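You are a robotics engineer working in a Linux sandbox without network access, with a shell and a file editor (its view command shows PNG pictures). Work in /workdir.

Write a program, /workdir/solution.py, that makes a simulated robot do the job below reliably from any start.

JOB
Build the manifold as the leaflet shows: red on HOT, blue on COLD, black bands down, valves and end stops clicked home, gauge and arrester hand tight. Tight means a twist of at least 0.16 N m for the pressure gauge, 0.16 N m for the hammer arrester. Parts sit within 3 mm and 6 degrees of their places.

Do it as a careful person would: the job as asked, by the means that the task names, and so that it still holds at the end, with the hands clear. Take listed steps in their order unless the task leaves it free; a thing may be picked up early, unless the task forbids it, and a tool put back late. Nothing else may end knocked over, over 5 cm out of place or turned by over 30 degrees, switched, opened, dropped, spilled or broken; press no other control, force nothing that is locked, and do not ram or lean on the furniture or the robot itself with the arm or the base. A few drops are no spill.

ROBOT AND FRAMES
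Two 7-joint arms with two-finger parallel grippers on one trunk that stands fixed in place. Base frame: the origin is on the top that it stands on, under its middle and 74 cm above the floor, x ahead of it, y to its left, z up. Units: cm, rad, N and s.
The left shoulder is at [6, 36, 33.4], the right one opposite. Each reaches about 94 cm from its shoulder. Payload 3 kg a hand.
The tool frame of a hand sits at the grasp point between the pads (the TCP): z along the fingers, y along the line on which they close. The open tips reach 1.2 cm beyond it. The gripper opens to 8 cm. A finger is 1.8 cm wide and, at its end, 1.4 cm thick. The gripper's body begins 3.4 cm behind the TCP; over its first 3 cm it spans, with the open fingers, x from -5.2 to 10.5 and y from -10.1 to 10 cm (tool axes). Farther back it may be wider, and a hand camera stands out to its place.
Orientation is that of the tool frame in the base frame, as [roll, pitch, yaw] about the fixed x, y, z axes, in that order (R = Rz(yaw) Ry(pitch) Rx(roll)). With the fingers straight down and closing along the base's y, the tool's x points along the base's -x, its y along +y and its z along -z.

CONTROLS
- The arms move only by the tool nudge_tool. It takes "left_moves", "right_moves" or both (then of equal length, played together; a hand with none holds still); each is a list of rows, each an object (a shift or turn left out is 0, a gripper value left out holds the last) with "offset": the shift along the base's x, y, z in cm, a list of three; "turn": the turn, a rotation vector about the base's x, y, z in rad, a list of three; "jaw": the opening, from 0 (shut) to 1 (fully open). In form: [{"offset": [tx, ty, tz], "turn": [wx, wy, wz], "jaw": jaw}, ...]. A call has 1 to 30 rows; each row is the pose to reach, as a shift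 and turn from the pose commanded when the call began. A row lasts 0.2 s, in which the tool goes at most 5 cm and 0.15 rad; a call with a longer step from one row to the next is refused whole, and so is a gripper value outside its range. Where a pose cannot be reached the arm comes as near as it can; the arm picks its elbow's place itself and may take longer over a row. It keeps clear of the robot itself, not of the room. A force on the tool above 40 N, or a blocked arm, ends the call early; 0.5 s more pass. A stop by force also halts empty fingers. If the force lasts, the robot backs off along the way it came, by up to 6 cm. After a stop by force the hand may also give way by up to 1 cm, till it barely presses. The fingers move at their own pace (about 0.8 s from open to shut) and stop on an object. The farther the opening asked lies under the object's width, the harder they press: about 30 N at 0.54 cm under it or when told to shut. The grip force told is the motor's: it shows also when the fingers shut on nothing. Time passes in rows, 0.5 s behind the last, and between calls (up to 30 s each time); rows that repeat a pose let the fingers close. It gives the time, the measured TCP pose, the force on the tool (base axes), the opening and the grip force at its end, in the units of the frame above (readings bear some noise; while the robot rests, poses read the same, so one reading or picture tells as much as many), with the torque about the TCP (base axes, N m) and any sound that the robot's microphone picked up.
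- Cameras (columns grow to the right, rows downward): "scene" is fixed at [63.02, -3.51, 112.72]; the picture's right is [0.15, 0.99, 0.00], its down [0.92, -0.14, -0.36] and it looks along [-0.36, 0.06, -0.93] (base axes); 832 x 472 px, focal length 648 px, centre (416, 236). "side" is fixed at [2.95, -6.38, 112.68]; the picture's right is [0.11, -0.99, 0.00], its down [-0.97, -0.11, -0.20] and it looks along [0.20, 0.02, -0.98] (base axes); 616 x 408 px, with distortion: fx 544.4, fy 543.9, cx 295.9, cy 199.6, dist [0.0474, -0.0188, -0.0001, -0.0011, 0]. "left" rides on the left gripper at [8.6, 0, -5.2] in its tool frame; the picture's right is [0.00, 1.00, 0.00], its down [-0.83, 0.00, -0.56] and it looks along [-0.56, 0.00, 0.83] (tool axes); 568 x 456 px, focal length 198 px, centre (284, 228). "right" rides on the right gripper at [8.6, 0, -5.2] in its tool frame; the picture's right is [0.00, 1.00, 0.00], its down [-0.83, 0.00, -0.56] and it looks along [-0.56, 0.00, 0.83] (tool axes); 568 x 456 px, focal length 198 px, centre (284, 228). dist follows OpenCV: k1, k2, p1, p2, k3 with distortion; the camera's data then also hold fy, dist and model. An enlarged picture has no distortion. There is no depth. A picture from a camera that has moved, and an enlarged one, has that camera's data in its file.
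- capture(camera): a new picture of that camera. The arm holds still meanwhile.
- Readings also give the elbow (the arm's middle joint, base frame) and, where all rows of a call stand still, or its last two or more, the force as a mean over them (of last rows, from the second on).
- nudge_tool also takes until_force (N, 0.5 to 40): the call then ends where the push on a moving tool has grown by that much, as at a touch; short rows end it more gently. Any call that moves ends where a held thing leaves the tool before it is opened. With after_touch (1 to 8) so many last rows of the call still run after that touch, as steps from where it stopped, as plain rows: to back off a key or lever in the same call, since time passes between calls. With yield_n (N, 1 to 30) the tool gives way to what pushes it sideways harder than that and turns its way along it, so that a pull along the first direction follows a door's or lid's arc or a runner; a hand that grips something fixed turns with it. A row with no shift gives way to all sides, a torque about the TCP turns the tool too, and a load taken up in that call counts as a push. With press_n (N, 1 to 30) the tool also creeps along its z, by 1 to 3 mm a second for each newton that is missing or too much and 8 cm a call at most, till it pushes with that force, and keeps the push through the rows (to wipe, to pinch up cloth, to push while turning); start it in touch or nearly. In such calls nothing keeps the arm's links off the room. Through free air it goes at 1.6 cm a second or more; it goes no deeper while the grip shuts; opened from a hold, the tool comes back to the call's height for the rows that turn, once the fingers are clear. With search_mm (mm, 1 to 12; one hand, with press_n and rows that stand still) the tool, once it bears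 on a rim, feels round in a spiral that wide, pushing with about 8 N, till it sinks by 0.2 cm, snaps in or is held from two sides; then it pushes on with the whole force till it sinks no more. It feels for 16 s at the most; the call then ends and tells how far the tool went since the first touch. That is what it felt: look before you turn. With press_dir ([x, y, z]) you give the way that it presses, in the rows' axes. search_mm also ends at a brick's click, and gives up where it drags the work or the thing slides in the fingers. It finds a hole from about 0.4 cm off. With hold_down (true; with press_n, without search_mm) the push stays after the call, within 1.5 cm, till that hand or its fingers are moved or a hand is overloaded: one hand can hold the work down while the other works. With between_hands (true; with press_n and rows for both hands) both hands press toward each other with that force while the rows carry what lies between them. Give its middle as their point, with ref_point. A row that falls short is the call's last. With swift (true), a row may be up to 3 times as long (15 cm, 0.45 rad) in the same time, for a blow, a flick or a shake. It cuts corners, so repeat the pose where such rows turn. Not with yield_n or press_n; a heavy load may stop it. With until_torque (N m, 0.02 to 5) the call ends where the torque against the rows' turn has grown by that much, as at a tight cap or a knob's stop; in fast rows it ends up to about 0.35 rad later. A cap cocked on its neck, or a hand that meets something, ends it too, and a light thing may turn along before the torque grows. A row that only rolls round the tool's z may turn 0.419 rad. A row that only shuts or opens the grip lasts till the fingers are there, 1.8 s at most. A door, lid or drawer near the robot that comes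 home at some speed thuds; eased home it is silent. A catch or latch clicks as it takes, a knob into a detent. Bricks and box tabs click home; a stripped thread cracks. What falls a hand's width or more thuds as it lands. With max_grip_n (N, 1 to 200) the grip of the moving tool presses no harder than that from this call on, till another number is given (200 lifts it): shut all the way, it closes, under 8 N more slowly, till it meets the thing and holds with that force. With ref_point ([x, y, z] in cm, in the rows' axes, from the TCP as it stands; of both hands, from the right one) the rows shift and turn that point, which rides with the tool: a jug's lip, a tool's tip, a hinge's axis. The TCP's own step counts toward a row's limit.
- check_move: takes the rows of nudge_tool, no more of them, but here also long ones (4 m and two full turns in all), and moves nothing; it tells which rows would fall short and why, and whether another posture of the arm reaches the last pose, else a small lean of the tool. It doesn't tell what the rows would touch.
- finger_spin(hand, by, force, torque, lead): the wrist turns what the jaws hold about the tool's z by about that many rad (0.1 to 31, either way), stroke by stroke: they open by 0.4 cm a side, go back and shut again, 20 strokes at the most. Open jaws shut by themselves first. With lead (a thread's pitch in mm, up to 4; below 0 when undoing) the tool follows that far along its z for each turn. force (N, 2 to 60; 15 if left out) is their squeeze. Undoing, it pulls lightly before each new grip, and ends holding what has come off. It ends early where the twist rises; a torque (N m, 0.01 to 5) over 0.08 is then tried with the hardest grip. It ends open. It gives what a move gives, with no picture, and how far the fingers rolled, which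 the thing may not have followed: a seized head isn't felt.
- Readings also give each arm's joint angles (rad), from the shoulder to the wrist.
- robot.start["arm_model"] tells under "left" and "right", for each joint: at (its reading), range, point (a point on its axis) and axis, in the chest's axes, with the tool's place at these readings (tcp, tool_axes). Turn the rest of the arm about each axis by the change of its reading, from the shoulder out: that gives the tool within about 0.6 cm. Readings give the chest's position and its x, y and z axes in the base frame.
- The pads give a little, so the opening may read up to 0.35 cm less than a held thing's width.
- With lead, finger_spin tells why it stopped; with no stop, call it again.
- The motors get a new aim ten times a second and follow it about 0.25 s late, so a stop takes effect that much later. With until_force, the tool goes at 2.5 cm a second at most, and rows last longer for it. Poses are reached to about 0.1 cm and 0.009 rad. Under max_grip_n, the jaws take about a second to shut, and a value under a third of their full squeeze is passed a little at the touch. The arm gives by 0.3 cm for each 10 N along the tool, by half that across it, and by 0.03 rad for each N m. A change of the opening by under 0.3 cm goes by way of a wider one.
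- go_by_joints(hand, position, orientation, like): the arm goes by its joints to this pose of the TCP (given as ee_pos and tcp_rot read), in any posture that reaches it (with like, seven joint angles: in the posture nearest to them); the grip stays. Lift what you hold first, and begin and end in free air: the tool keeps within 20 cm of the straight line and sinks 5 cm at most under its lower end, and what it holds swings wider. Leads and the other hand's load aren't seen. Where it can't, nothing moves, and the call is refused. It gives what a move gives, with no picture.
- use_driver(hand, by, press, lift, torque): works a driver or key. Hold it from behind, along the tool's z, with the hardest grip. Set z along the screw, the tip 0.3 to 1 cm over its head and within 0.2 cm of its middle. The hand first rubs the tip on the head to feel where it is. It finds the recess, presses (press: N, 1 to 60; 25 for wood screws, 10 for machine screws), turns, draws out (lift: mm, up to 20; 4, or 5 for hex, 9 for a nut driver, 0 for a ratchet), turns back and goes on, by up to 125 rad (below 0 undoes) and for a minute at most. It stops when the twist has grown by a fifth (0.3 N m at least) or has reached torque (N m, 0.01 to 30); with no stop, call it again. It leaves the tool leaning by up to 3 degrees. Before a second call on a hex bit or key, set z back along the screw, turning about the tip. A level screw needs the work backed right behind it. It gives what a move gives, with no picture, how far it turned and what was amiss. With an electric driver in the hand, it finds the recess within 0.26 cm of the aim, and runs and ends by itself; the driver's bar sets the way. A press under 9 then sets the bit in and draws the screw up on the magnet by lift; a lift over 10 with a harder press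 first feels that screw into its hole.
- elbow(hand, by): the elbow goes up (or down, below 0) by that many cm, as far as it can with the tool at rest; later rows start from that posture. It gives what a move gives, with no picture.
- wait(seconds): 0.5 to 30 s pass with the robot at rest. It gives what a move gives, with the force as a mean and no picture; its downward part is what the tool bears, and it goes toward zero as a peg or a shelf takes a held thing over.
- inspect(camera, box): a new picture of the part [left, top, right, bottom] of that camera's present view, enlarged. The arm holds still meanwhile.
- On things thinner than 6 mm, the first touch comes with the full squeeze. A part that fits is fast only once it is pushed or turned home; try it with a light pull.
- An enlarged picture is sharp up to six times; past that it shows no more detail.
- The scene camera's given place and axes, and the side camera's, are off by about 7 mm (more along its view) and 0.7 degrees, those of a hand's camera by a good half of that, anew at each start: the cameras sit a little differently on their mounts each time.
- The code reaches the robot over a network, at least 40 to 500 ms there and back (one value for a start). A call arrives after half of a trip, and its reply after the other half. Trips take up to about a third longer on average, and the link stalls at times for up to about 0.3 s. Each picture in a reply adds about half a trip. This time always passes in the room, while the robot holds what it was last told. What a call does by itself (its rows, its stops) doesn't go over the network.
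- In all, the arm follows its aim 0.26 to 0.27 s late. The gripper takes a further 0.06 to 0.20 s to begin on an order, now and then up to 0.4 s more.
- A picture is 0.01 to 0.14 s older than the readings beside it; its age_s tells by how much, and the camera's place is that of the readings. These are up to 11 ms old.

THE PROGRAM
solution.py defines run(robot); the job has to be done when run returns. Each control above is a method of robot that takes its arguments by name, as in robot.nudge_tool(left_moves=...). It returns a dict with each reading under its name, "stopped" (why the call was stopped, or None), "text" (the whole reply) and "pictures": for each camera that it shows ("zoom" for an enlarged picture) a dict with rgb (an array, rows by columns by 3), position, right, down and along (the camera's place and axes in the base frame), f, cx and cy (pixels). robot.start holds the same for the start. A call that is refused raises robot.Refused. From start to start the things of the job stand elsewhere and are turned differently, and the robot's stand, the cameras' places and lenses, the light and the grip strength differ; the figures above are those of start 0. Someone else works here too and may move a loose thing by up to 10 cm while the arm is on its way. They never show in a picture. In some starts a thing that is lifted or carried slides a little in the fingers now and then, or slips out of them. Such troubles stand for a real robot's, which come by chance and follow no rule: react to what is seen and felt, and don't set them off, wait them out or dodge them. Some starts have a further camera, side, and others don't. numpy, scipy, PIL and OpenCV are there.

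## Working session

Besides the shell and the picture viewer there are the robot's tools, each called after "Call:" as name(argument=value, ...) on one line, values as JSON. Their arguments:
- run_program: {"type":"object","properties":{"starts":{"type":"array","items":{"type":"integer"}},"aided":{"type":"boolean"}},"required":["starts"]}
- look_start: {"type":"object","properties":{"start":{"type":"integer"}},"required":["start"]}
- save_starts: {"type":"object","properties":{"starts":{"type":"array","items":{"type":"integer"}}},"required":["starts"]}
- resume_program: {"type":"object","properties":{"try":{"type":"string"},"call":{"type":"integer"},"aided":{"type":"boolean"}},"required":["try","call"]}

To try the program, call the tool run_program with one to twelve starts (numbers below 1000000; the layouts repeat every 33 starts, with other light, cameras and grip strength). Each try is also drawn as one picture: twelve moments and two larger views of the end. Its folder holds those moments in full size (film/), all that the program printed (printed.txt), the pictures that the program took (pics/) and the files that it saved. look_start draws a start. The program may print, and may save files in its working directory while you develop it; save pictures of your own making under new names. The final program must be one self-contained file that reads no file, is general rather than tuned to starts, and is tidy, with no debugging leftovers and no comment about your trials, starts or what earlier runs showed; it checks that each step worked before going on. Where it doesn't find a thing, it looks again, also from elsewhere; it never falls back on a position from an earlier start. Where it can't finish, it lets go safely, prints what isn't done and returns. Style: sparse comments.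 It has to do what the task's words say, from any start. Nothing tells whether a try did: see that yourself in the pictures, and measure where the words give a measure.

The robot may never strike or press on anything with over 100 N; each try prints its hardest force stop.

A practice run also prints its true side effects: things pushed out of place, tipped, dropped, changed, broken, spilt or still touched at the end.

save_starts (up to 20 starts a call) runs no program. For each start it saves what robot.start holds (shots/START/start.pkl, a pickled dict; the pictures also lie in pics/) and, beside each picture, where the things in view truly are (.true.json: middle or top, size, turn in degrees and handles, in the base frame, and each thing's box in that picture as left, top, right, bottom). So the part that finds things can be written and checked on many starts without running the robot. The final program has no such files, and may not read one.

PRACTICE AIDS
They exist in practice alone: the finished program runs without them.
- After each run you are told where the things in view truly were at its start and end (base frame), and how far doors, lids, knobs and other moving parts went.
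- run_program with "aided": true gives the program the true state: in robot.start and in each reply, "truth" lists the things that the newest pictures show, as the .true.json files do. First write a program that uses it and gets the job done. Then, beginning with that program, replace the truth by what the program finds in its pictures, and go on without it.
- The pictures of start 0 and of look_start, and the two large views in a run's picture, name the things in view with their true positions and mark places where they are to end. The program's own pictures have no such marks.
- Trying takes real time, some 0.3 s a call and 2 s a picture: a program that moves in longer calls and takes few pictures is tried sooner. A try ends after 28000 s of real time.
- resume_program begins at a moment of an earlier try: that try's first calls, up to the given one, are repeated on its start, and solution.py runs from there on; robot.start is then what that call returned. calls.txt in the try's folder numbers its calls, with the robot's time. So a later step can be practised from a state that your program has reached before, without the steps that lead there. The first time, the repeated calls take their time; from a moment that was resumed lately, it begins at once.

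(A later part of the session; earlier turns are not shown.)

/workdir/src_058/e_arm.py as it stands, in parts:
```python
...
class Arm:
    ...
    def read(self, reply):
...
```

```bash
cd /workdir && sed -n 330,650p src/g_job.py
```

```text
        arm, part = grasp.arm, grasp.part
        hold, half = part.within(grasp.p, grasp.R), part.shape.length / 2 + 1.5
        self.tried.append(grasp)
        self.go(grasp.p - STANDOFF * grasp.R[:, 2], grasp.R, grasp.opening)
        views = [arm.look(part.middle, half)]
        p, R = self.confirm(part, views).tool_for(hold)
        arm.move(p - 0.8 * STANDOFF * R[:, 2], R, rest=1)
        if arm.move(p - 0.7 * R[:, 2], R, pace=0.5, rest=2, until_force=4) and arm.move(p, R, pace=0.2, rest=2, until_force=4):
            arm.home_in(p, R, 0.1)
        if np.linalg.norm(arm.p - p) > 0.7:
            raise Setback(f"the hand did not get to the {part.shape.name}", part.middle)
        views.append(arm.look(part.middle, half))
        hold = self.confirm(part, views).within(arm.p, arm.R)
        arm.jaws(breadth(hold))
        arm.squeeze(force)
        if not -0.5 < arm.width - breadth(hold) < 0.7:
            raise Setback(f"the fingers missed the {part.shape.name}", part.middle)
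        arm.held = squared(hold)
        self.tried.remove(grasp)

    def pick(self, grasp):
        self.take_hold(grasp)
        self.loose.remove(grasp.part)
        self.taken = grasp
        self.arm.move(self.arm.outside(self.arm.p + UP * 3, self.arm.R, 15), pace=1.0, rest=1)

    def set_down(self, seat, away_from=()):
        """Puts the held part where it can be taken better, or else back where it was."""
        arm, seatings = self.arm, self.seatings(seat)
        later = self.bench(extra=[other.goal for other in self.seats[:self.seats.index(seat)]])
        self.tried.append(replace(self.taken, scope=3.0))
        places, visited = [], [grasp.part for grasp in self.tried if grasp.scope > 1 and not grasp.part.upright]
        for p, R, part in islice(resting_places(arm, self.bench(), self.board, away_from), 200):
            cost = min((grasp.cost for hand in self.arms for grasp in islice(grasps(hand, part, later, seatings[hand]), 1)), default=40)
            cost += 3 * sum(np.linalg.norm(part.middle - other.middle) < 8 and part.R[:, 2] @ other.R[:, 2] > 0.7 for other in visited)
            places.append((cost + 0.02 * len(places), p, R, part))
            if len(places) >= 6 and min(place[0] for place in places) < 4 + 0.07 * len(places):
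                break
        places = [place[1:] for place in sorted(places, key=lambda place: place[0])[:25]]
        old_place = *self.taken.part.tool_for(arm.held), self.taken.part
        p, R, part = next((place for place in places if self.way(arm, *place[:2], UP * HOVER)), old_place)
        aim = arm.held.carried(p, R)
        self.go(p + UP * HOVER, R)
        self.check_hold()
        arm.lower(*aim.tool_for(arm.held), 0.6, 2.5)
        arm.unload()
        self.loose.append(part)
        self.let_go()
        if not part.standing:
            self.search_near(part.middle)

    def insert(self, seat, plans=3):
        """Carries the held part to its seat and gets it caught there; tells whether that worked, or None if it is not held for that."""
        arm, shape, aim = self.arm, seat.goal.shape, seat.aim()
        grip, depth = GRIPS[shape], HOME[shape][1]
        spins = turn(np.outer([0.0] if shape is VALVE else YAWS, UP))
        R = spins @ aim.R @ arm.held.R.T
        cost = with_leeway(sweep_costs(arm, self.seat_bench(seat), aim.p - R @ arm.held.p, R, [grip.width + SPARE]), shape)

        def pose(spin, rise=0.0):
            return replace(seat.aim(), R=spin @ seat.goal.R).shifted(UP * rise).tool_for(arm.held)

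        def fit_to_insert():
            return abs(upright_lean(arm.held.R[:, 2])) < 1.12 and pad_contact(grip.stretch, arm.held.p, arm.held.R[:, 2]) > FIRM

        choices = [spins[k] for k in np.argsort(cost)[:24:3] if np.isfinite(cost[k]) and fit_to_insert()]
        spin = next((spin for spin in choices if self.way(arm, *pose(spin), UP * (depth + HOVER))), None)
        if spin is None:
            return None
        self.go(*pose(spin, depth + HOVER))
        for rim in (depth - 0.25, depth - 0.7):
            if not seat.below:
                self.track([arm.look()])
            if not (self.check_hold() and fit_to_insert()):
                break
            if np.linalg.norm(rotvec(pose(spin)[1] @ arm.R.T)) > 0.15 and plans > 1:
                return self.insert(seat, plans - 1)
            arm.heard = ""
            if shape in THREADED:
                arm.squeeze(GENTLE)
            if not arm.lower(*pose(spin, rim), depth + 0.4 - rim, 0.45):
                arm.press(3)
                if seat.gap(arm.load) > rim:
                    arm.press(9, rest=10, search_mm=3.5)
            if seat.gap(arm.load) < depth - 0.25 and self.catch(seat):
                return True
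            arm.move(arm.p + UP * (depth + 0.4 - seat.gap(arm.load)), pace=0.3)
            arm.squeeze(FULL)
            arm.move(*pose(spin, depth + HOVER), pace=1.0, rest=2)
        return False

    def catch(self, seat):
        return self.start_thread() if seat.goal.shape in THREADED else self.press_home(seat)

    def press_home(self, seat):
        """Pushes in short steps, giving way to the side so that nothing jams or ends up crooked."""
        arm, shape = self.arm, seat.goal.shape
        for _ in range(30):
            push = arm.force - arm.zero
            if seat.fast or "snap" in arm.heard or push[2] > PUSH[shape] or seat.gap(arm.load) < -1.0:
                break
            arm.move(arm.p + np.clip(0.015 * push, -0.1, 0.1) * [1, 1, 0] - UP * 0.2, rest=2)
        bottomed = push[2] > PUSH[shape] and -0.9 < seat.gap(arm.load) < 0.5
        arm.unload()
        return seat.fast or "snap" in arm.heard or bottomed and (shape is not VALVE or arm.is_caught(0.68))

    def start_thread(self):
        """Turns the part under a light push till its thread takes."""
        arm, roll = self.arm, turn(-0.35 * UP)
        for _ in range(3):
            arm.press(3)
            arm.press(3, arm.load.p + roll @ (arm.p - arm.load.p), roll @ arm.R, rest=2)
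            if arm.is_caught():
                return True
        return False

    def screw_home(self, seat):
        """Spins a started part tight; one that is held askew is only let go, to be taken anew."""
        arm, hold = self.arm, self.arm.held
        seat.part, opening = arm.load, arm.width + SPARE
        arm.unload()
        if np.abs(hold.R[0, 2]) < 0.04 and abs(hold.at(GRIPS[hold.shape].height)[0]) < 0.15:
            arm.held, centre, middle = None, arm.p, arm.R
            for _ in range(9):
                arm.read(self.robot.finger_spin(hand=arm.name, by=2 * np.pi, lead=1.4, torque=0.08))
                if "no room" in arm.stopped:
                    arm.move(R=middle)
                elif "nothing" in arm.stopped:
                    break
                elif arm.stopped and self.tighten(90 / breadth(hold)):
                    self.track([], [(seat.goal.p, arm.p)] * bool(np.linalg.norm((arm.p - seat.goal.p)[:2]) > 0.4))
                    seat.part, seat.fast = seat.goal, True
                    break
                arm.move(arm.p + np.clip(centre - arm.p, -0.2, 0.2) * [1, 1, 0])
        self.let_go(opening)

    def tighten(self, force):
        """Twists on in small steps; tells whether the part then holds against a steady twist."""
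        arm, twists = self.arm, [0.0, 0.0]
        arm.move(R=turn(UP * max(-1.8 - arm.posture(arm.p, arm.R)[1], 0)) @ arm.R)
        arm.squeeze(force)
        while len(twists) < 30 and min(twists[-2:]) < TWIST:
            arm.move(R=turn(-UP * np.interp(twists[-1], [0.17, TWIST], [0.025, 0.006])) @ arm.R, rest=2)
            twists.append(abs(arm.moment[2]))
        arm.jaws(arm.width + SPARE)
        return min(twists[-2:]) >= TWIST

    def grip_in_seat(self, seat):
        """Takes hold of a part that is in its seat but not yet right, sets it straight and gets it caught, or else lifts it out."""
        arm, part, bench = self.arm, seat.part, self.seat_bench(seat)
        aim = (seat.goal if seat.fast else seat.aim()).shifted(UP * seat.gap(part))
        if part.shape is VALVE:
            off = rotvec(part.R @ aim.R.T)[2]
            aim.R = turn(UP * (off - np.clip(off, -1.1, 1.1))) @ aim.R
            grip, R = FLATS, tool(bearing(aim.R[:, 0]) + YAWS[::12])
        else:
            part.R = frame(part.R[:, 2], aim.R[:, 0])
            grip, R = GRIPS[part.shape], tool(*every(YAWS[::2], 0.0 if part.shape in THREADED else LEANS[5:12:2]))
        p, now = np.tile(part.at(grip.height), (len(R), 1)), R if part.shape in THREADED else part.R @ aim.R.T @ R
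        cost = sum(sweep_costs(arm, bench, p, axes, [grip.width + SPARE]) for axes in (R, now)) + 3 * np.abs(R[:, 2, 0])
        for k in np.argsort(cost)[:20]:
            if np.isfinite(cost[k]) and self.way(arm, p[k], now[k], -STANDOFF * now[k, :, 2]):
                break
        else:
            self.use(self.arms[arm is self.arms[0]])
            raise Setback(f"the {arm.name} hand cannot get at the {seat.name}")
        self.take_hold(Grasp(cost[k], arm, part, p[k], now[k], grip.width + SPARE), GENTLE if part.shape in THREADED else FULL)
        arm.held.R = frame(arm.held.R[:, 2], aim.R[:, 0] @ R[k])
        arm.zero, arm.heard = np.zeros(3), ""
        if part.shape in THREADED and arm.is_caught():
            return True
        if arm.move(*aim.tool_for(arm.held), pace=0.1, rest=2, until_force=25):
            arm.home_in(*aim.tool_for(arm.held))
        if self.catch(seat):
            return True
        seat.part, seat.fast = None, False
        arm.move(arm.p + UP * (HOME[part.shape][1] + 1), pace=0.3)
        arm.squeeze(FULL)
        return False

    # -------- the leaflet

    def persist(self, action, seat):
        """Repeats the action as long as it asks for another go or meets with a setback, which is cleared up first."""
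        for arm in self.arms:
            arm.bumps.clear()
        for _ in range(18):
            try:
                if self.arm.held:
                    self.set_down(seat)
                if self.doubt is not None:
                    self.look_again(seat)
                if not action(seat):
                    return
            except (Setback, self.robot.Refused) as setback:
                print(f"{seat.name}: {setback}")
                self.doubt = getattr(setback, "place", None)
        raise Stuck(f"too much went wrong with the {seat.name}")

    def fit(self, seat):
        if seat.below and not seat.below.fast:
            self.persist(self.fit, seat.below)
            self.inspect([seat.below])
        elif seat.part:
            self.make_fast(seat, self.grip_in_seat(seat))
        elif grasp := self.choose([part for part in self.loose if seat.takes(part)], seat):
            self.pick(grasp)
            self.make_fast(seat, self.insert(seat))
        elif seat.surveys and self.make_room(seat):
            self.tried.clear()
        elif seat.surveys < 3:
            seat.surveys += 1
            self.tried.clear()
            self.inspect([seat])
            self.survey()
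        else:
            raise Stuck(f"no {seat.goal.shape.name} is in sight and in reach")
        return not seat.fast

    def make_fast(self, seat, caught):
        """Finishes with a part that is caught in its seat; any other is put down for a new try."""
        if not caught:
            self.set_down(seat)
            if caught is not None:
                self.inspect([seat.below] if seat.below else [other for other in self.seats if other.part or other is seat])
        elif seat.goal.shape in THREADED:
            self.screw_home(seat)
            if not seat.fast:
                self.inspect([seat])
        else:
            pushed_twice, seat.part = seat.part is not None, seat.aim()
            self.let_go()
            seat.fast = "snap" in self.arm.heard or pushed_twice or seat.goal.shape is RISER

    def make_room(self, seat):
        """Moves aside a loose part that keeps the hands from the part wanted; tells whether there was one."""
        wanted, bare = [part for part in self.loose if seat.takes(part)], self.bench(self.loose)
        others = {part: Bench(part.hulls()) for part in self.loose if part not in wanted}

        def blockers(grasp):
            return [part for part, bench in others.items() if np.isinf(sweep_costs(grasp.arm, bench, grasp.p[None], grasp.R[None], [grasp.opening]))]

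        crowds = map(blockers, islice(self.options(wanted, self.seatings(seat), dict.fromkeys(wanted, bare)), 0, 200, 5))
        for part in dict.fromkeys(part for crowd in sorted(crowds, key=len) for part in crowd):
            home = next(other for other in self.seats[::-1] if other.takes(part))
            if grasp := self.choose([part], home):
                self.pick(grasp)
                self.set_down(home, wanted)
                return True
        return False

    def bring_out(self, seat):
        """Moves into the open, while there is still room, an end stop that the finished columns would shut in."""
        columns = [other.goal for step in self.steps[:-1] for other in step]
        seatings, stops = self.seatings(seat), [part for part in self.loose if seat.takes(part)]
        for part in stops:
            later = self.bench([other for other in self.loose if other is part or other not in stops], columns)
            cost = min((grasp.cost for grasp in islice(self.options([part], seatings, {part: later}), 1)), default=99)
            grasp = self.choose([part], seat) if cost > 12 else None
            if grasp and grasp.cost < cost - 3:
                self.pick(grasp)
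                return True
        return False

    def build(self):
        self.survey(self.find_jig())
        if self.missing():
            self.survey()
        with suppress(Stuck):
            self.persist(self.bring_out, self.steps[-1][0])
        for step in self.steps:
            todo = step
            for limit in (0.8, 0.9, 1.0, 1.4, 1.6, np.inf):
                for seat in todo:
                    self.persist(self.fit, seat)
                self.persist(lambda _: self.inspect(step), step[0])
                todo = [seat for seat in step if not seat.fast or seat.error(SPIN) > limit]
                if not todo:
                    break
            else:
                raise Stuck(f"the {todo[0].name} does not stay in its place")

    def finish(self):
        """Puts down whatever is still held and takes the hands away."""
        for _ in range(3):
            try:
                if self.arm.held:
                    self.set_down(self.steps[-1][0])
                elif self.doubt is not None:
                    self.let_go()
                for arm in self.arms:
                    self.park(arm)
                return
            except Setback as setback:
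                print(setback)
                self.doubt = None
                if self.arm.held:
                    self.arm.move(self.arm.p * [1, 1, 0], pace=0.5, until_force=3)
                self.let_go()


def grounded(part):
    """The part, put on the table, the mat or the woodwork if it stands that close to one."""
    lowest = min(part.p[2], part.top[2])
    gap = min((level - lowest for level in (0, MAT_TOP, 2.8)), key=abs)
    return part.shifted(UP * gap) if part.standing and abs(gap) < 0.45 else part


def run(robot):
    job = Job(robot)
    for stage in (job.build, job.finish):
        try:
            stage()
        except Exception as trouble:
            print(f"Stopped: {trouble}")
    undone = [seat.name for seat in job.seats if not seat.fast or seat.error() > 1] if job.steps else ["the whole manifold"]
    print(f"Not done: {', '.join(undone)}" if undone else "The manifold is built.")
```

```bash
cd /workdir && cat src/e_arm.py
```

```text
# ---------------------------------------------------------------- the arms


FOOT = [2.6, 3.3, 4.3, 6, 9, 11, 14], [8.27, 10.18, 10.25, 9.88, 9.82, 8.37, 8.29]
TRUNK = [radius * heading(np.arange(16) * np.pi / 8) + [-1.5, 0, height] for radius, height in ((3, 120), (7, 12))]
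STANDOFF, BERTHS, SLIDE = 8.0, (17, 22, 27), 2.2
GENTLE, FULL = 13, 200  # a part in its thread chatters in a hard grip
WRIST = np.array([[r * np.cos(a), y, r * np.sin(a)] for y, r in zip(range(-12, 13, 3), [4, 5] + [5.6] * 5 + [5, 4]) for a in np.arange(12) * np.pi / 6])


class Setback(Exception):
    """Something went wrong that a new look at that place and a new try may mend."""

    def __init__(self, what, place=None):
        super().__init__(what)
        self.place = place


class Stuck(Exception):
    """The job cannot be finished."""


class Arm:
    def __init__(self, robot, name):
        self.robot, self.name, self.camera = robot, name, Camera()
        self.shoulder = np.add(robot.start["chest position"], robot.start["arm_model"][name]["point"][1])
        self.side, self.neighbour = np.sign(self.shoulder[1]), self.shoulder * [1, -1, 1]
        self.rest = self.shoulder + [39, 14 * self.side, 11]
        self.held, self.heard, self.zero, self.bumps = None, "", np.zeros(3), []
        self.read(robot.start)

    def read(self, reply):
        self.p = np.array(reply[f"{self.name}_ee_pos"], float)
        self.R = Rot.from_euler("xyz", reply[f"{self.name}_tcp_rot"]).as_matrix()
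        self.force = np.array(reply.get(f"{self.name}_mean force", reply[f"{self.name}_contact_force"]), float)
        self.moment = np.array(reply[f"{self.name}_moment"], float)
        self.width, self.stopped = reply[f"{self.name}_width"], str(reply.get("stopped") or "")
        self.joints = np.array(reply[f"{self.name}_joint angles"])
        self.heard += str(reply.get("heard", ""))

    def rows(self, poses):
        rows, last = [], np.zeros(3)
        for p, R in poses:
            short = rotvec(R @ self.R.T)
            last = min(short, short - 2 * np.pi * unit(short), key=lambda way: np.linalg.norm(way - last))
            rows.append({"offset": (p - self.p).tolist(), "turn": last.tolist()})
        return rows

    def move(self, p=None, R=None, pace=4.0, rest=0, opening=None, **options):
        """One straight leg, reckoned from the measured pose; tells whether it ran to its end."""
        p, R = self.p if p is None else p, self.R if R is None else R
        shift, roll = p - self.p, rotvec(R @ self.R.T)
        count = int(max(np.linalg.norm(shift) / pace, np.linalg.norm(roll) / 0.14)) + 1
        if count + rest > 30:
            return (self.move(self.p + shift / 2, turn(roll / 2) @ self.R, pace, 0, opening, **options)
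                    and self.move(p, R, pace, rest, opening, **options))
        shares = np.minimum(np.arange(1, count + rest + 1) / count, 1)
        rows = self.rows((self.p + share * shift, turn(share * roll) @ self.R) for share in shares)
        if opening is not None:
            rows = [dict(row, jaw=float(np.clip(opening / 8, 0, 1))) for row in rows]
        self.read(self.robot.nudge_tool(**{f"{self.name}_moves": rows}, **options))
        if self.held and (self.width < breadth(self.held) - 0.6 or "left the tool" in self.stopped):
            lost, self.held = self.load, None
            raise Setback(f"the {lost.shape.name} slipped out of the fingers", lost.middle)
        return not self.stopped

    def home_in(self, p, R, tolerance=0.04):
        for _ in range(6):
            there = np.linalg.norm(self.p - p) < tolerance and np.linalg.norm(rotvec(R @ self.R.T)) < tolerance / 5
            if there or np.linalg.norm(self.force) > 6:
                break
            self.move(p, R, pace=1.0, rest=2)

    def lower(self, p, R, above, below):
        """Goes down with care, squares up that far above the pose and goes on to below it; tells whether it met nothing."""
        self.zero = self.force
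        if self.move(p + UP * above, R, pace=0.5, until_force=3):
            self.home_in(p + UP * above, R)
            self.zero = self.force
            self.move(p - UP * below, R, pace=0.15, rest=2, until_force=3)
        return not self.stopped

    def press(self, force, p=None, R=None, rest=4, **options):
        self.move(p, R, rest=rest, press_n=force, press_dir=[0, 0, -1], **options)

    def unload(self):
        for _ in range(8):
            push = self.force - self.zero
            if np.linalg.norm(push) < 1.2:
                break
            self.move(self.p + np.clip(push * [0.015, 0.015, 0.025], -0.4, 0.4), rest=2)

    def is_caught(self, travel=0.34):
        """Whether the held part withstands a light pull within that much travel."""
        self.unload()
        rise = 0.0
        while rise < travel - 0.01 and (self.zero - self.force)[2] < 5:
            self.move(self.p + UP * 0.17, rest=2)
            rise += 0.17
        pull = (self.zero - self.force)[2]
        self.move(self.p - UP * rise, rest=2)
        return pull >= 5

    def jaws(self, opening):
        self.move(opening=opening, rest=2)

    def squeeze(self, force):
        self.move(opening=0, rest=2, max_grip_n=force)

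    @property
    def load(self):
        """The held part, in the base frame."""
        return self.held.carried(self.p, self.R)

    @property
    def contortion(self):
        return max(abs(self.joints[2]), abs(self.joints[4]) / 2)

    def unwind(self, p):
        """Back to the elbow-up posture, with the tool at this point."""
        like = [-self.side * bearing(p - self.shoulder), 0, 0, 2.1, 0, 1.1, 0]
        try:
            self.read(self.robot.go_by_joints(hand=self.name, position=p.tolist(), orientation=Rot.from_matrix(self.R).as_euler("xyz").tolist(), like=like))
        except self.robot.Refused as refusal:
            print(f"The {self.name} arm keeps its posture: {refusal}")

    def can_follow(self, poses):
        return f"{self.name} hand would fall short" not in self.robot.check_move(**{f"{self.name}_moves": self.rows(poses)})

    def look(self, point=None, half=None):
        """A picture from the hand; with a point, enlarged to that far around it."""
        eye, axes = self.camera.place(self.p, self.R)
        if point is None:
            picture = self.robot.capture(camera=self.name)["pictures"][self.name]
        else:
            whole = self.robot.start["pictures"][self.name]
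            size, local = np.array(whole["rgb"].shape[1::-1]), (point - eye) @ axes
            reach = size / size[1] * np.clip(1.15 * half * whole["f"] / local[2], size[1] / 12, size[1] / 2 - 1)
            centre = np.clip(size / 2 + whole["f"] * local[:2] / local[2], reach, size - reach)
            corners = np.r_[centre - reach, centre + reach].astype(int).tolist()
            picture = self.robot.inspect(camera=self.name, box=corners)["pictures"]["zoom"]
        return View(self.camera, self.p, self.R, self.width, picture)

    def wrist(self, p, R):
        """Where the wrist joint lies, and the way from it to the hand's axis."""
        along = R[..., 2]
        out = unit((p - 20.7 * along - self.shoulder) * [1, 1, 0])
        out = unit(out - (out * along).sum(-1, keepdims=True) * along)
        return p - 20.7 * along - 8.8 * out, out

    def posture(self, p, R):
        """The wrist's distance from the shoulder, the hand's roll from the middle of its range, and the arm's bearing."""
        centre, out = self.wrist(p, R)
        roll = np.arctan2(-(out * R[..., 1]).sum(-1), -(out * R[..., 0]).sum(-1))
        return np.linalg.norm(centre - self.shoulder, axis=-1), wrap(roll + self.side * np.pi / 4), bearing(centre - self.shoulder)

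    def wrist_room(self, bench, p, R):
        centre, out = self.wrist(p, R)
        return bench.room(WRIST, centre, frame(R[:, :, 2], out), wide=True)

    def margin(self, points, p, R):
        """For each tool pose, how far points that ride with the tool stay from the zones kept free round the arms' feet."""
        offset = p - np.where(p[:, 1:2] * self.side > 0, self.shoulder, self.neighbour) * [1, 0.983, 0]
        margins, near = np.full(len(p), 9.0), np.linalg.norm(offset[:, :2], axis=1) < 28
        x, y, z = np.moveaxis(ride(points, offset[near], R[near]), -1, 0)
        margins[near] = (np.hypot(x, y) - np.interp(z, *FOOT)).min(1)
        return margins

    def strain(self, p, R):
        """Zero in an easy posture, infinite out of reach."""
        distance, roll, towards = self.posture(p, R)
        centre, out = self.wrist(p, R)
        dip = (np.arccos(np.minimum((distance ** 2 + 475) / (78.6 * distance), 1)) + 0.21
               - np.arcsin((centre[..., 2] - self.shoulder[2]) / distance))
        bend = np.cos(dip) * (heading(towards) * out).sum(-1) - np.sin(dip) * out[..., 2]
        nearest = np.minimum(distance, np.linalg.norm(centre - STANDOFF * R[..., 2] - self.shoulder, axis=-1) + 0.5)
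        apart = np.minimum(*(np.linalg.norm((p - back * R[..., 2] - self.neighbour)[..., :2], axis=-1) for back in (20.7, 20.7 + STANDOFF)))
        limits = [(np.abs(roll), 2.1, 2.7), (-nearest, -25.5, -22), (distance, 62, 71), (-self.side * p[..., 1], 0, 24), (-bend, 0.1, 0.5),
                  (-apart, -29, -21.5)]
        return 0.1 * np.abs(roll) + sum(np.where(value < most, 2 * ramp(value, easy, most), np.inf) for value, easy, most in limits)

    def outside(self, p, R, radius, start=None):
        """The point, pushed away from the arm's own foot till it is that far off and the elbow does not shut on the way there."""
        steps = p + np.outer(np.arange(0, 30, 0.5), unit((p - self.shoulder) * [1, 1, 0]))
        shares = np.linspace(0.25, 1, 4)[:, None]
        passed = steps[None] if start is None else start + shares[..., None] * (steps - start)
        easy = (self.posture(passed, R)[0] > 21.5 + 0.8 * shares).all(0)
        return steps[np.argmax(easy & (np.linalg.norm((steps - self.shoulder)[:, :2], axis=1) >= radius))]

    def routes(self, p, R, bench):
        """Legs up, across as low as is safe, and down, ever farther round the arm's own foot; the wrist rolls the way that it can."""
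        ends = (self.p, self.R), (p, R)
        (_, roll0, bearing0), (_, roll1, bearing1) = (self.posture(*end) for end in ends)
        yaw, expected = bearing(self.R[:, 1]) - np.pi / 2, roll1 - roll0 + wrap(bearing1 - bearing0)
        half_turn = (expected + wrap(bearing(R[:, 1]) - bearing(self.R[:, 1]) - expected)) / 2
        halfway = tool(yaw + half_turn, np.arcsin((self.R[2, 0] + R[2, 0]) / 2))
        points = np.concatenate([hand_points(self.width), *self.held.hulls()]) if self.held else hand_points(0.0, 4.0, 8.0)

        def rooms(passed, wide=False):
            return bench.room(points, *passed, wide), self.wrist_room(bench, *passed)

        def clear_above(low, high):
            return all(room.min() > min(room[0], 0) - 0.05 for room in rooms(along([low, high])))

        def clear_across(passed):
            load = bench.room(np.concatenate(self.held.hulls()), *passed, wide=True).min() if self.held else np.inf
            return min(np.min(rooms(passed, True)), load - SLIDE) > 1.5 and self.margin(points, *passed).min() > 0.3 and not self.bumped(*passed)

        for berth in BERTHS:
            for height in np.arange(8.0, 44.0, 2.0):
                up, over = ((self.outside(np.r_[q[:2], max(q[2], height)], Q, berth, q), Q) for q, Q in ends)
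                nearest = min(np.linalg.norm((q - self.shoulder)[:2]) for q, _ in (up, over))
                middle = self.outside((up[0] + over[0]) / 2, halfway, min(nearest + 8, 30))
                legs = [up, (middle, halfway), over]
                if clear_across(along(legs)) and clear_above(ends[0], up) and clear_above(ends[1], over):
                    break
            if abs(half_turn) < 0.7 and np.linalg.norm(middle - (up[0] + over[0]) / 2) < 1:
                del legs[1]
            lands = clear_above(ends[1], over) and not self.bumped(*along([over, ends[1]]))
            if lands and (berth == BERTHS[0] or clear_above(ends[0], up)):
                yield berth, legs + [(p, R)]
            if nearest > BERTHS[-1]:
                return

    def bumped(self, p, R):
        """Whether any of these poses is like one at which the arm has met something."""
        return any(((np.linalg.norm(p - q, axis=1) < 2) & (np.linalg.norm(R - Q, axis=(1, 2)) < 0.4)).any() for q, Q in self.bumps)

    def follow(self, legs, opening=None):
        start = self.p
        for p, R in legs:
            last = p is legs[-1][0]
            if last or np.linalg.norm(p - self.p) > 0.6 or np.linalg.norm(rotvec(R @ self.R.T)) > 0.03:
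                if not self.move(p, R, rest=2 * last, opening=opening if last else None):
                    self.bumps.append((self.p, self.R))
                    raise Setback(f"the {self.name} arm was stopped on its way: {self.stopped}", self.p)
        if np.linalg.norm(p - self.p) > 1.0 or np.linalg.norm(rotvec(R @ self.R.T)) > 0.08:
            if self.contortion > 1.0 and np.linalg.norm(self.p - start) < 0.5:
                self.unwind(self.outside(np.r_[start[:2], max(start[2], 32)], self.R, 32))
            raise Setback(f"the {self.name} arm fell short")


def along(poses):
    """Places and axes on the straight legs between the poses."""
    passed = [(a + t * (b - a), turn(t * rotvec(B @ A.T)) @ A) for (a, A), (b, B) in zip(poses, poses[1:]) for t in np.linspace(0, 1, 20)]
    return [np.array(column) for column in zip(*passed)]


@cache
def hand_skin():
    """Points over the gripper with its fingers shut, and the side on which each moves as they open."""
    rows = []
    for k, corners in enumerate(hand_boxes(0.0)):
        low, high = corners.min(0), corners.max(0)
        step = 0.7 if k < 4 else 1.5 if k < 8 else 2.5
        grid = np.array(every(*(np.linspace(a, b, int((b - a) / step) + 2) for a, b in zip(low, high)))).T
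        grid = grid[(np.isclose(grid, low) | np.isclose(grid, high)).any(1)]
        rows.append(np.c_[grid, np.full(len(grid), np.sign(high[1] + low[1]) * (k < 4))])
    return np.concatenate(rows)


def hand_points(*widths):
    skin = hand_skin()
    return np.concatenate([skin[skin[:, 3] == 0, :3]] + [(skin[:, :3] + np.outer(skin[:, 3], [0, w / 2, 0]))[skin[:, 3] != 0] for w in widths])


def ride(points, p, R):
    return np.float32(points) @ np.float32(R).transpose(0, 2, 1) + np.float32(p)[:, None]


class Bench:
    """How high things stand over each place of the table."""
    LOW, CELL, SIZE = np.array([-20, -76]), 0.25, (480, 608)

    def __init__(self, hulls):
        self.bare = np.zeros(self.SIZE, np.float32)
        for hull in sorted(hulls, key=lambda hull: hull[:, 2].max()):
            corners = np.rint(((hull[:, :2] - self.LOW) / self.CELL - 0.5) * 8)[:, ::-1]
            cv2.fillConvexPoly(self.bare, cv2.convexHull(corners.astype(np.int32)), float(hull[:, 2].max()), shift=3)
        self.tight, self.wide = self.grown(0.3), self.grown(1.3)

    def grown(self, margin):
        return cv2.dilate(self.bare, np.uint8(ring(0, margin + 0.06, self.CELL) > 0))

    def height(self, image, points):
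        cells = ((points[..., :2] - np.float32(self.LOW)) / self.CELL).astype(int)
        return image[cells[..., 0].clip(0, image.shape[0] - 1), cells[..., 1].clip(0, image.shape[1] - 1)]

    def room(self, points, p, R, wide=False):
        """For each tool pose, the least gap under points that ride with the tool."""
        world = ride(points, p, R)
        return (world[..., 2] - self.height(self.wide if wide else self.tight, world)).min(1)
```

```bash
cd /workdir && cat > dev/sheet_b.py <<'E'
import glob,os,sys,json
import numpy as np
from PIL import Image, ImageDraw
pre=sys.argv[1]
ds=[d for d in sorted(glob.glob(f'runs/{pre}_start*')) if 'is built' in open(d+'/printed.txt').read()]
for k in range(0,len(ds),4):
    sh=Image.new('RGB',(1900,1520))
    for i,d in enumerate(ds[k:k+4]):
        fs=sorted(glob.glob(d+'/pics/*zoom.png'),key=lambda f:int(os.path.basename(f).split('_')[0]))[-3:]
        def blue(f):
            a=np.asarray(Image.open(f).convert('RGB')).astype(int)
            return min(((a[...,2]-a[...,0])>50).sum(), ((a[...,0]-a[...,1]>70)&(a[...,1]-a[...,2]<12)).sum())
        f=max(fs,key=blue)
        im=Image.open(f).convert('RGB').resize((947,760),Image.LANCZOS)
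        ImageDraw.Draw(im).text((5,5),d+' '+os.path.basename(f),fill=(255,255,0))
        sh.paste(im,(i%2*950,i//2*760))
    sh.save(f'dev/band_{pre}_{k//4}.png')
E
python3 dev/sheet_b.py 058; cat runs/058_start1028/printed.txt; cat dev/t_1028.py; cat dev/t_skew.py; grep -n "def find_leaflet" -A42 src/d_board.py; sed -n 1,30p src/d_board.py
```

```text
end stop 3 on HOT: the end stop slipped out of the fingers
end stop 3 on COLD: the end stop slipped out of the fingers
end stop 3 on COLD: the end stop slipped out of the fingers
Stopped: no end stop is in sight and in reach
Not done: end stop 3 on COLD
exec(open('/workdir/dev/replay.py').read())
fs,cams,b,g=setup('058_start1028')
j=Job(FakeRobot); j.board,j.steps=b,leaflet_steps(b)
for a in j.arms: a.camera=cams[a.name]
def hand(f):
    h=f.split('_')[-1][:-4]
    return h if h!='zoom' else 'right' if json.load(open(f[:-4]+'.json'))['position'][1]<8 else 'left'
vs=[pview(f,cams[hand(f)]) for f in fs[:23]]
furniture=find_leaflet(vs,b); print([(h.min(0),h.max(0)) for h in furniture][:3],len(furniture),np.concatenate(furniture).min(0),np.concatenate(furniture).max(0))
furniture+=[b.at(h) for h in TRAY]; wood=[b.at(h) for h in (MAT,*WOODWORK)]
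j.fixed=furniture+wood+all_hulls(b.fittings()); j.ground,j.barred=Bench(wood),Bench(furniture+TRUNK)
for s in j.seats[:-1]: s.part,s.fast=s.goal,True
j.search([pview(f,cams['right']) for f in fs if num(f) in(1250,1255,1260)],np.array([60,-32,2.]),14)
print([(p.middle,p.R[:,2],p.match) for p in j.loose])
pickle.dump((b.p,b.yaw,j.fixed,[(p.p,p.R) for p in j.loose]),open('/tmp/1028.pkl','wb'))
j.arm=j.arms[1]; seat=j.seats[-1]
for gr in islice(j.options(j.loose,j.seatings(seat),{p:j.bench([p]) for p in j.loose}),10): print(gr.arm.name,gr.cost,gr.p,yl(gr.R))
import sys; argv=sys.argv; sys.argv=['x']
src=open('/workdir/dev/lib.py').read().replace('/workdir/src/','/workdir/%s/'%argv[1])
rv=open('/workdir/dev/rv.py').read().split('\n',1)[1]; dry=open('/workdir/dev/dry.py').read().split('\n',1)[1]
exec(src); exec(rv); exec(dry)
bp,by,fixed,L=pickle.load(open('/tmp/1028.pkl','rb')); b=Board(bp,by)
j=DJ(Dry()); j.board,j.steps,j.fixed,j.loud=b,leaflet_steps(b),fixed,True; j.ground=Bench([b.at(h) for h in(MAT,*WOODWORK)])
for s in j.seats[:-1]: s.part,s.fast=s.goal,True
seat=j.seats[-1]; seatings=j.seatings(seat); bench=j.bench(); j.arm=j.arms[1]
def place(xy,ang):
    lv=bench.height(j.ground.bare,xy); ax=heading(ang); q=Part(STOP,np.r_[xy[:2],lv+1.15]-ax*1.25,frame(ax,UP))
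    pts=np.concatenate([q.at(z)+r*heading(np.arange(12)*np.pi/6)@q.R.T for lo,hi,r in STOP.stack[:,:3] for z in (lo,(lo+hi)/2,hi)])
    h=bench.height(bench.bare,pts)
    return q,(pts[:,2]+.02>h).all(),(h<1).all() and all(np.linalg.norm((q.middle-a.shoulder)[:2])>11 for a in j.arms) and xy[1]>-42 and xy[0]<73
def case(seed):
    if seed==0: return Part(STOP,*L[0])
    rg=np.random.default_rng(seed)
    while True:
        xy=np.r_[rg.uniform(8,64),rg.uniform(-38,-14),0]; ang=rg.uniform(0,6.28); q,a,c=place(xy,ang)
        if a and c: break
    for _ in range(int(rg.exponential(8)/.1)):
        xy=xy+.1*heading(ang+np.pi/2); n,a,c=place(xy,ang)
        if not c or (not a and q.middle[2]<1.5): break
        if a: q=n
    return q
bad=[];t=time.time();cs=[]
for seed in range(int(argv[2])):
    q=case(seed); j.loose=[q]
    g=next(j.options([q],seatings,{q:bench}),None); cs.append(g.cost if g else 99)
    if not g or g.cost>26: print(seed,_f(q.middle),_f(q.R[:2,2]),g and '%.0f %s skew %.2f'%(g.cost,yl(g.R),q.R[:,2]@g.R[:,1]),flush=True)
print(argv[1],np.histogram(cs,[0,7,15,26,98,100])[0],time.time()-t)
114:def find_leaflet(views, board):
115-    """Slices of the sloping card behind the board, from where its print agrees between the views."""
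116-    prints = [(view, cv2.GaussianBlur(view.rgb[..., 1], (0, 0), view.f / 130)) for view in views]
117-    y, z = np.meshgrid(np.arange(-30, 40, 0.5), np.arange(3, 16, 0.5), indexing="ij")
118-
119-    def agreement(foot, slope, part=np.s_[:]):
120-        points = np.float32(board.at(np.stack([foot + slope * z[part], y[part], z[part]], -1)))
121-        details, seen = [], np.array([view.sees(points) for view, _ in prints])
122-        for view, grey in prints:
123-            detail = np.log(sample(grey, view.project(points)) + 12)
124-            detail -= cv2.blur(detail, (5, 5))
125-            details.append(detail / np.sqrt(cv2.blur(detail ** 2, (5, 5)) + 1e-4))
126-        details, count = np.array(details) * seen, seen.sum(0)
127-        return ((details.sum(0) ** 2 - (details ** 2).sum(0)) / (count * (count - 1) + 1)).mean(1)
128-
129-    middles, slopes = np.meshgrid(np.arange(20, 34, 0.5), np.arange(0.2, 0.9, 0.1))
130-    foot, slope = max(zip((middles - 9 * slopes).ravel(), slopes.ravel()), key=lambda c: agreement(*c, np.s_[45:90]).mean())
131-    profile = ndi.gaussian_filter1d(agreement(foot, slope), 2)
132-    if profile.max() < 0.25:
133-        return []
134-    card = y[profile > 0.25 * profile.max(), 0]
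135-    middle, half = (card.min() + card.max()) / 2, max(np.ptp(card) / 2 + 0.5, 22.6)
136-    return [board.at(box([foot + slope * (top - 1) - 0.3, middle - half, 0], [foot + 30, middle + half, top])) for top in range(1, 26)]
137-
138-
# ---------------------------------------------------------------- the board

STUB_TOP, PORT_TOP, MAT_TOP = 9.88, 8.2, 0.9
COLD, HOT = -4.8, 4.8
STUBS = np.array([[x, y, STUB_TOP] for x in (COLD, HOT) for y in (-7.0, 0.0, 7.0)])
PORT_Y = 14.3
LABELS = {BLUE: -9.2, RED: 11.9}
MAT = box([-16.0, -40.5, 0], [18.0, 47.5, MAT_TOP])
WOODWORK = [box([-11.0, -12.5, 0], [13.5, 19.5, 2.8]), *(box([x - 2, -35, 0], [x + 2, -17, 2.8]) for x in (5.0, 12.5)),
            *(box([7.8, y - 1.7, 0], [11.2, y + 1.7, 2.8]) for y in (28.0, 38.0))]
TRAY = [box([-26, 49.9, 0], [35, 90, 5.3]), box([-26, 51.5, 0], [35, 90, 9.5])]
TABLE = box([-26, -40.5, 0], [32, 49, 0])
HEADER = Shape("header", (0, 30.5, 1.6, COPPER, COPPER), (6.7, 8.1, 1.95, PAINT, PAINT), (21.7, 23.1, 1.95, PAINT, PAINT))
STUB = Shape("stub", (0, 4.0, 0.635, COPPER, COPPER), (0, 1.6, 0.9, COPPER, COPPER))
PORT = Shape("port", (0, 2.5, 1.15, BRASS, BRASS))
MARKS = ([(x, y, 5.8, COPPER) for x in (COLD, HOT) for y in (-10, -8.5, -5.5, -2, 2, 3.5, 5, 9)]
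         + [(x, y, 5.8, BRASS) for x in (COLD, HOT) for y in (14.5, 17.5, 18.5)]
         + [(x + dx, y, 5.5, colour) for x, colour in ((COLD, BLUE), (HOT, RED)) for dx in (-1.4, 1.4) for y in (-3.8, 11.2)]
         + [(x, y, 2.8, colour) for colour, x in LABELS.items() for y in (0.6, 2.5, 4.5, 6.4)])


@dataclass
class Board:
    """The jig with its mat and racks. Its frame lies under the stubs, x from COLD to HOT and y towards the ports."""
    p: np.ndarray
    yaw: float

    def at(self, local):
        return self.p + np.asarray(local, float) @ turn(UP * self.yaw).T
```

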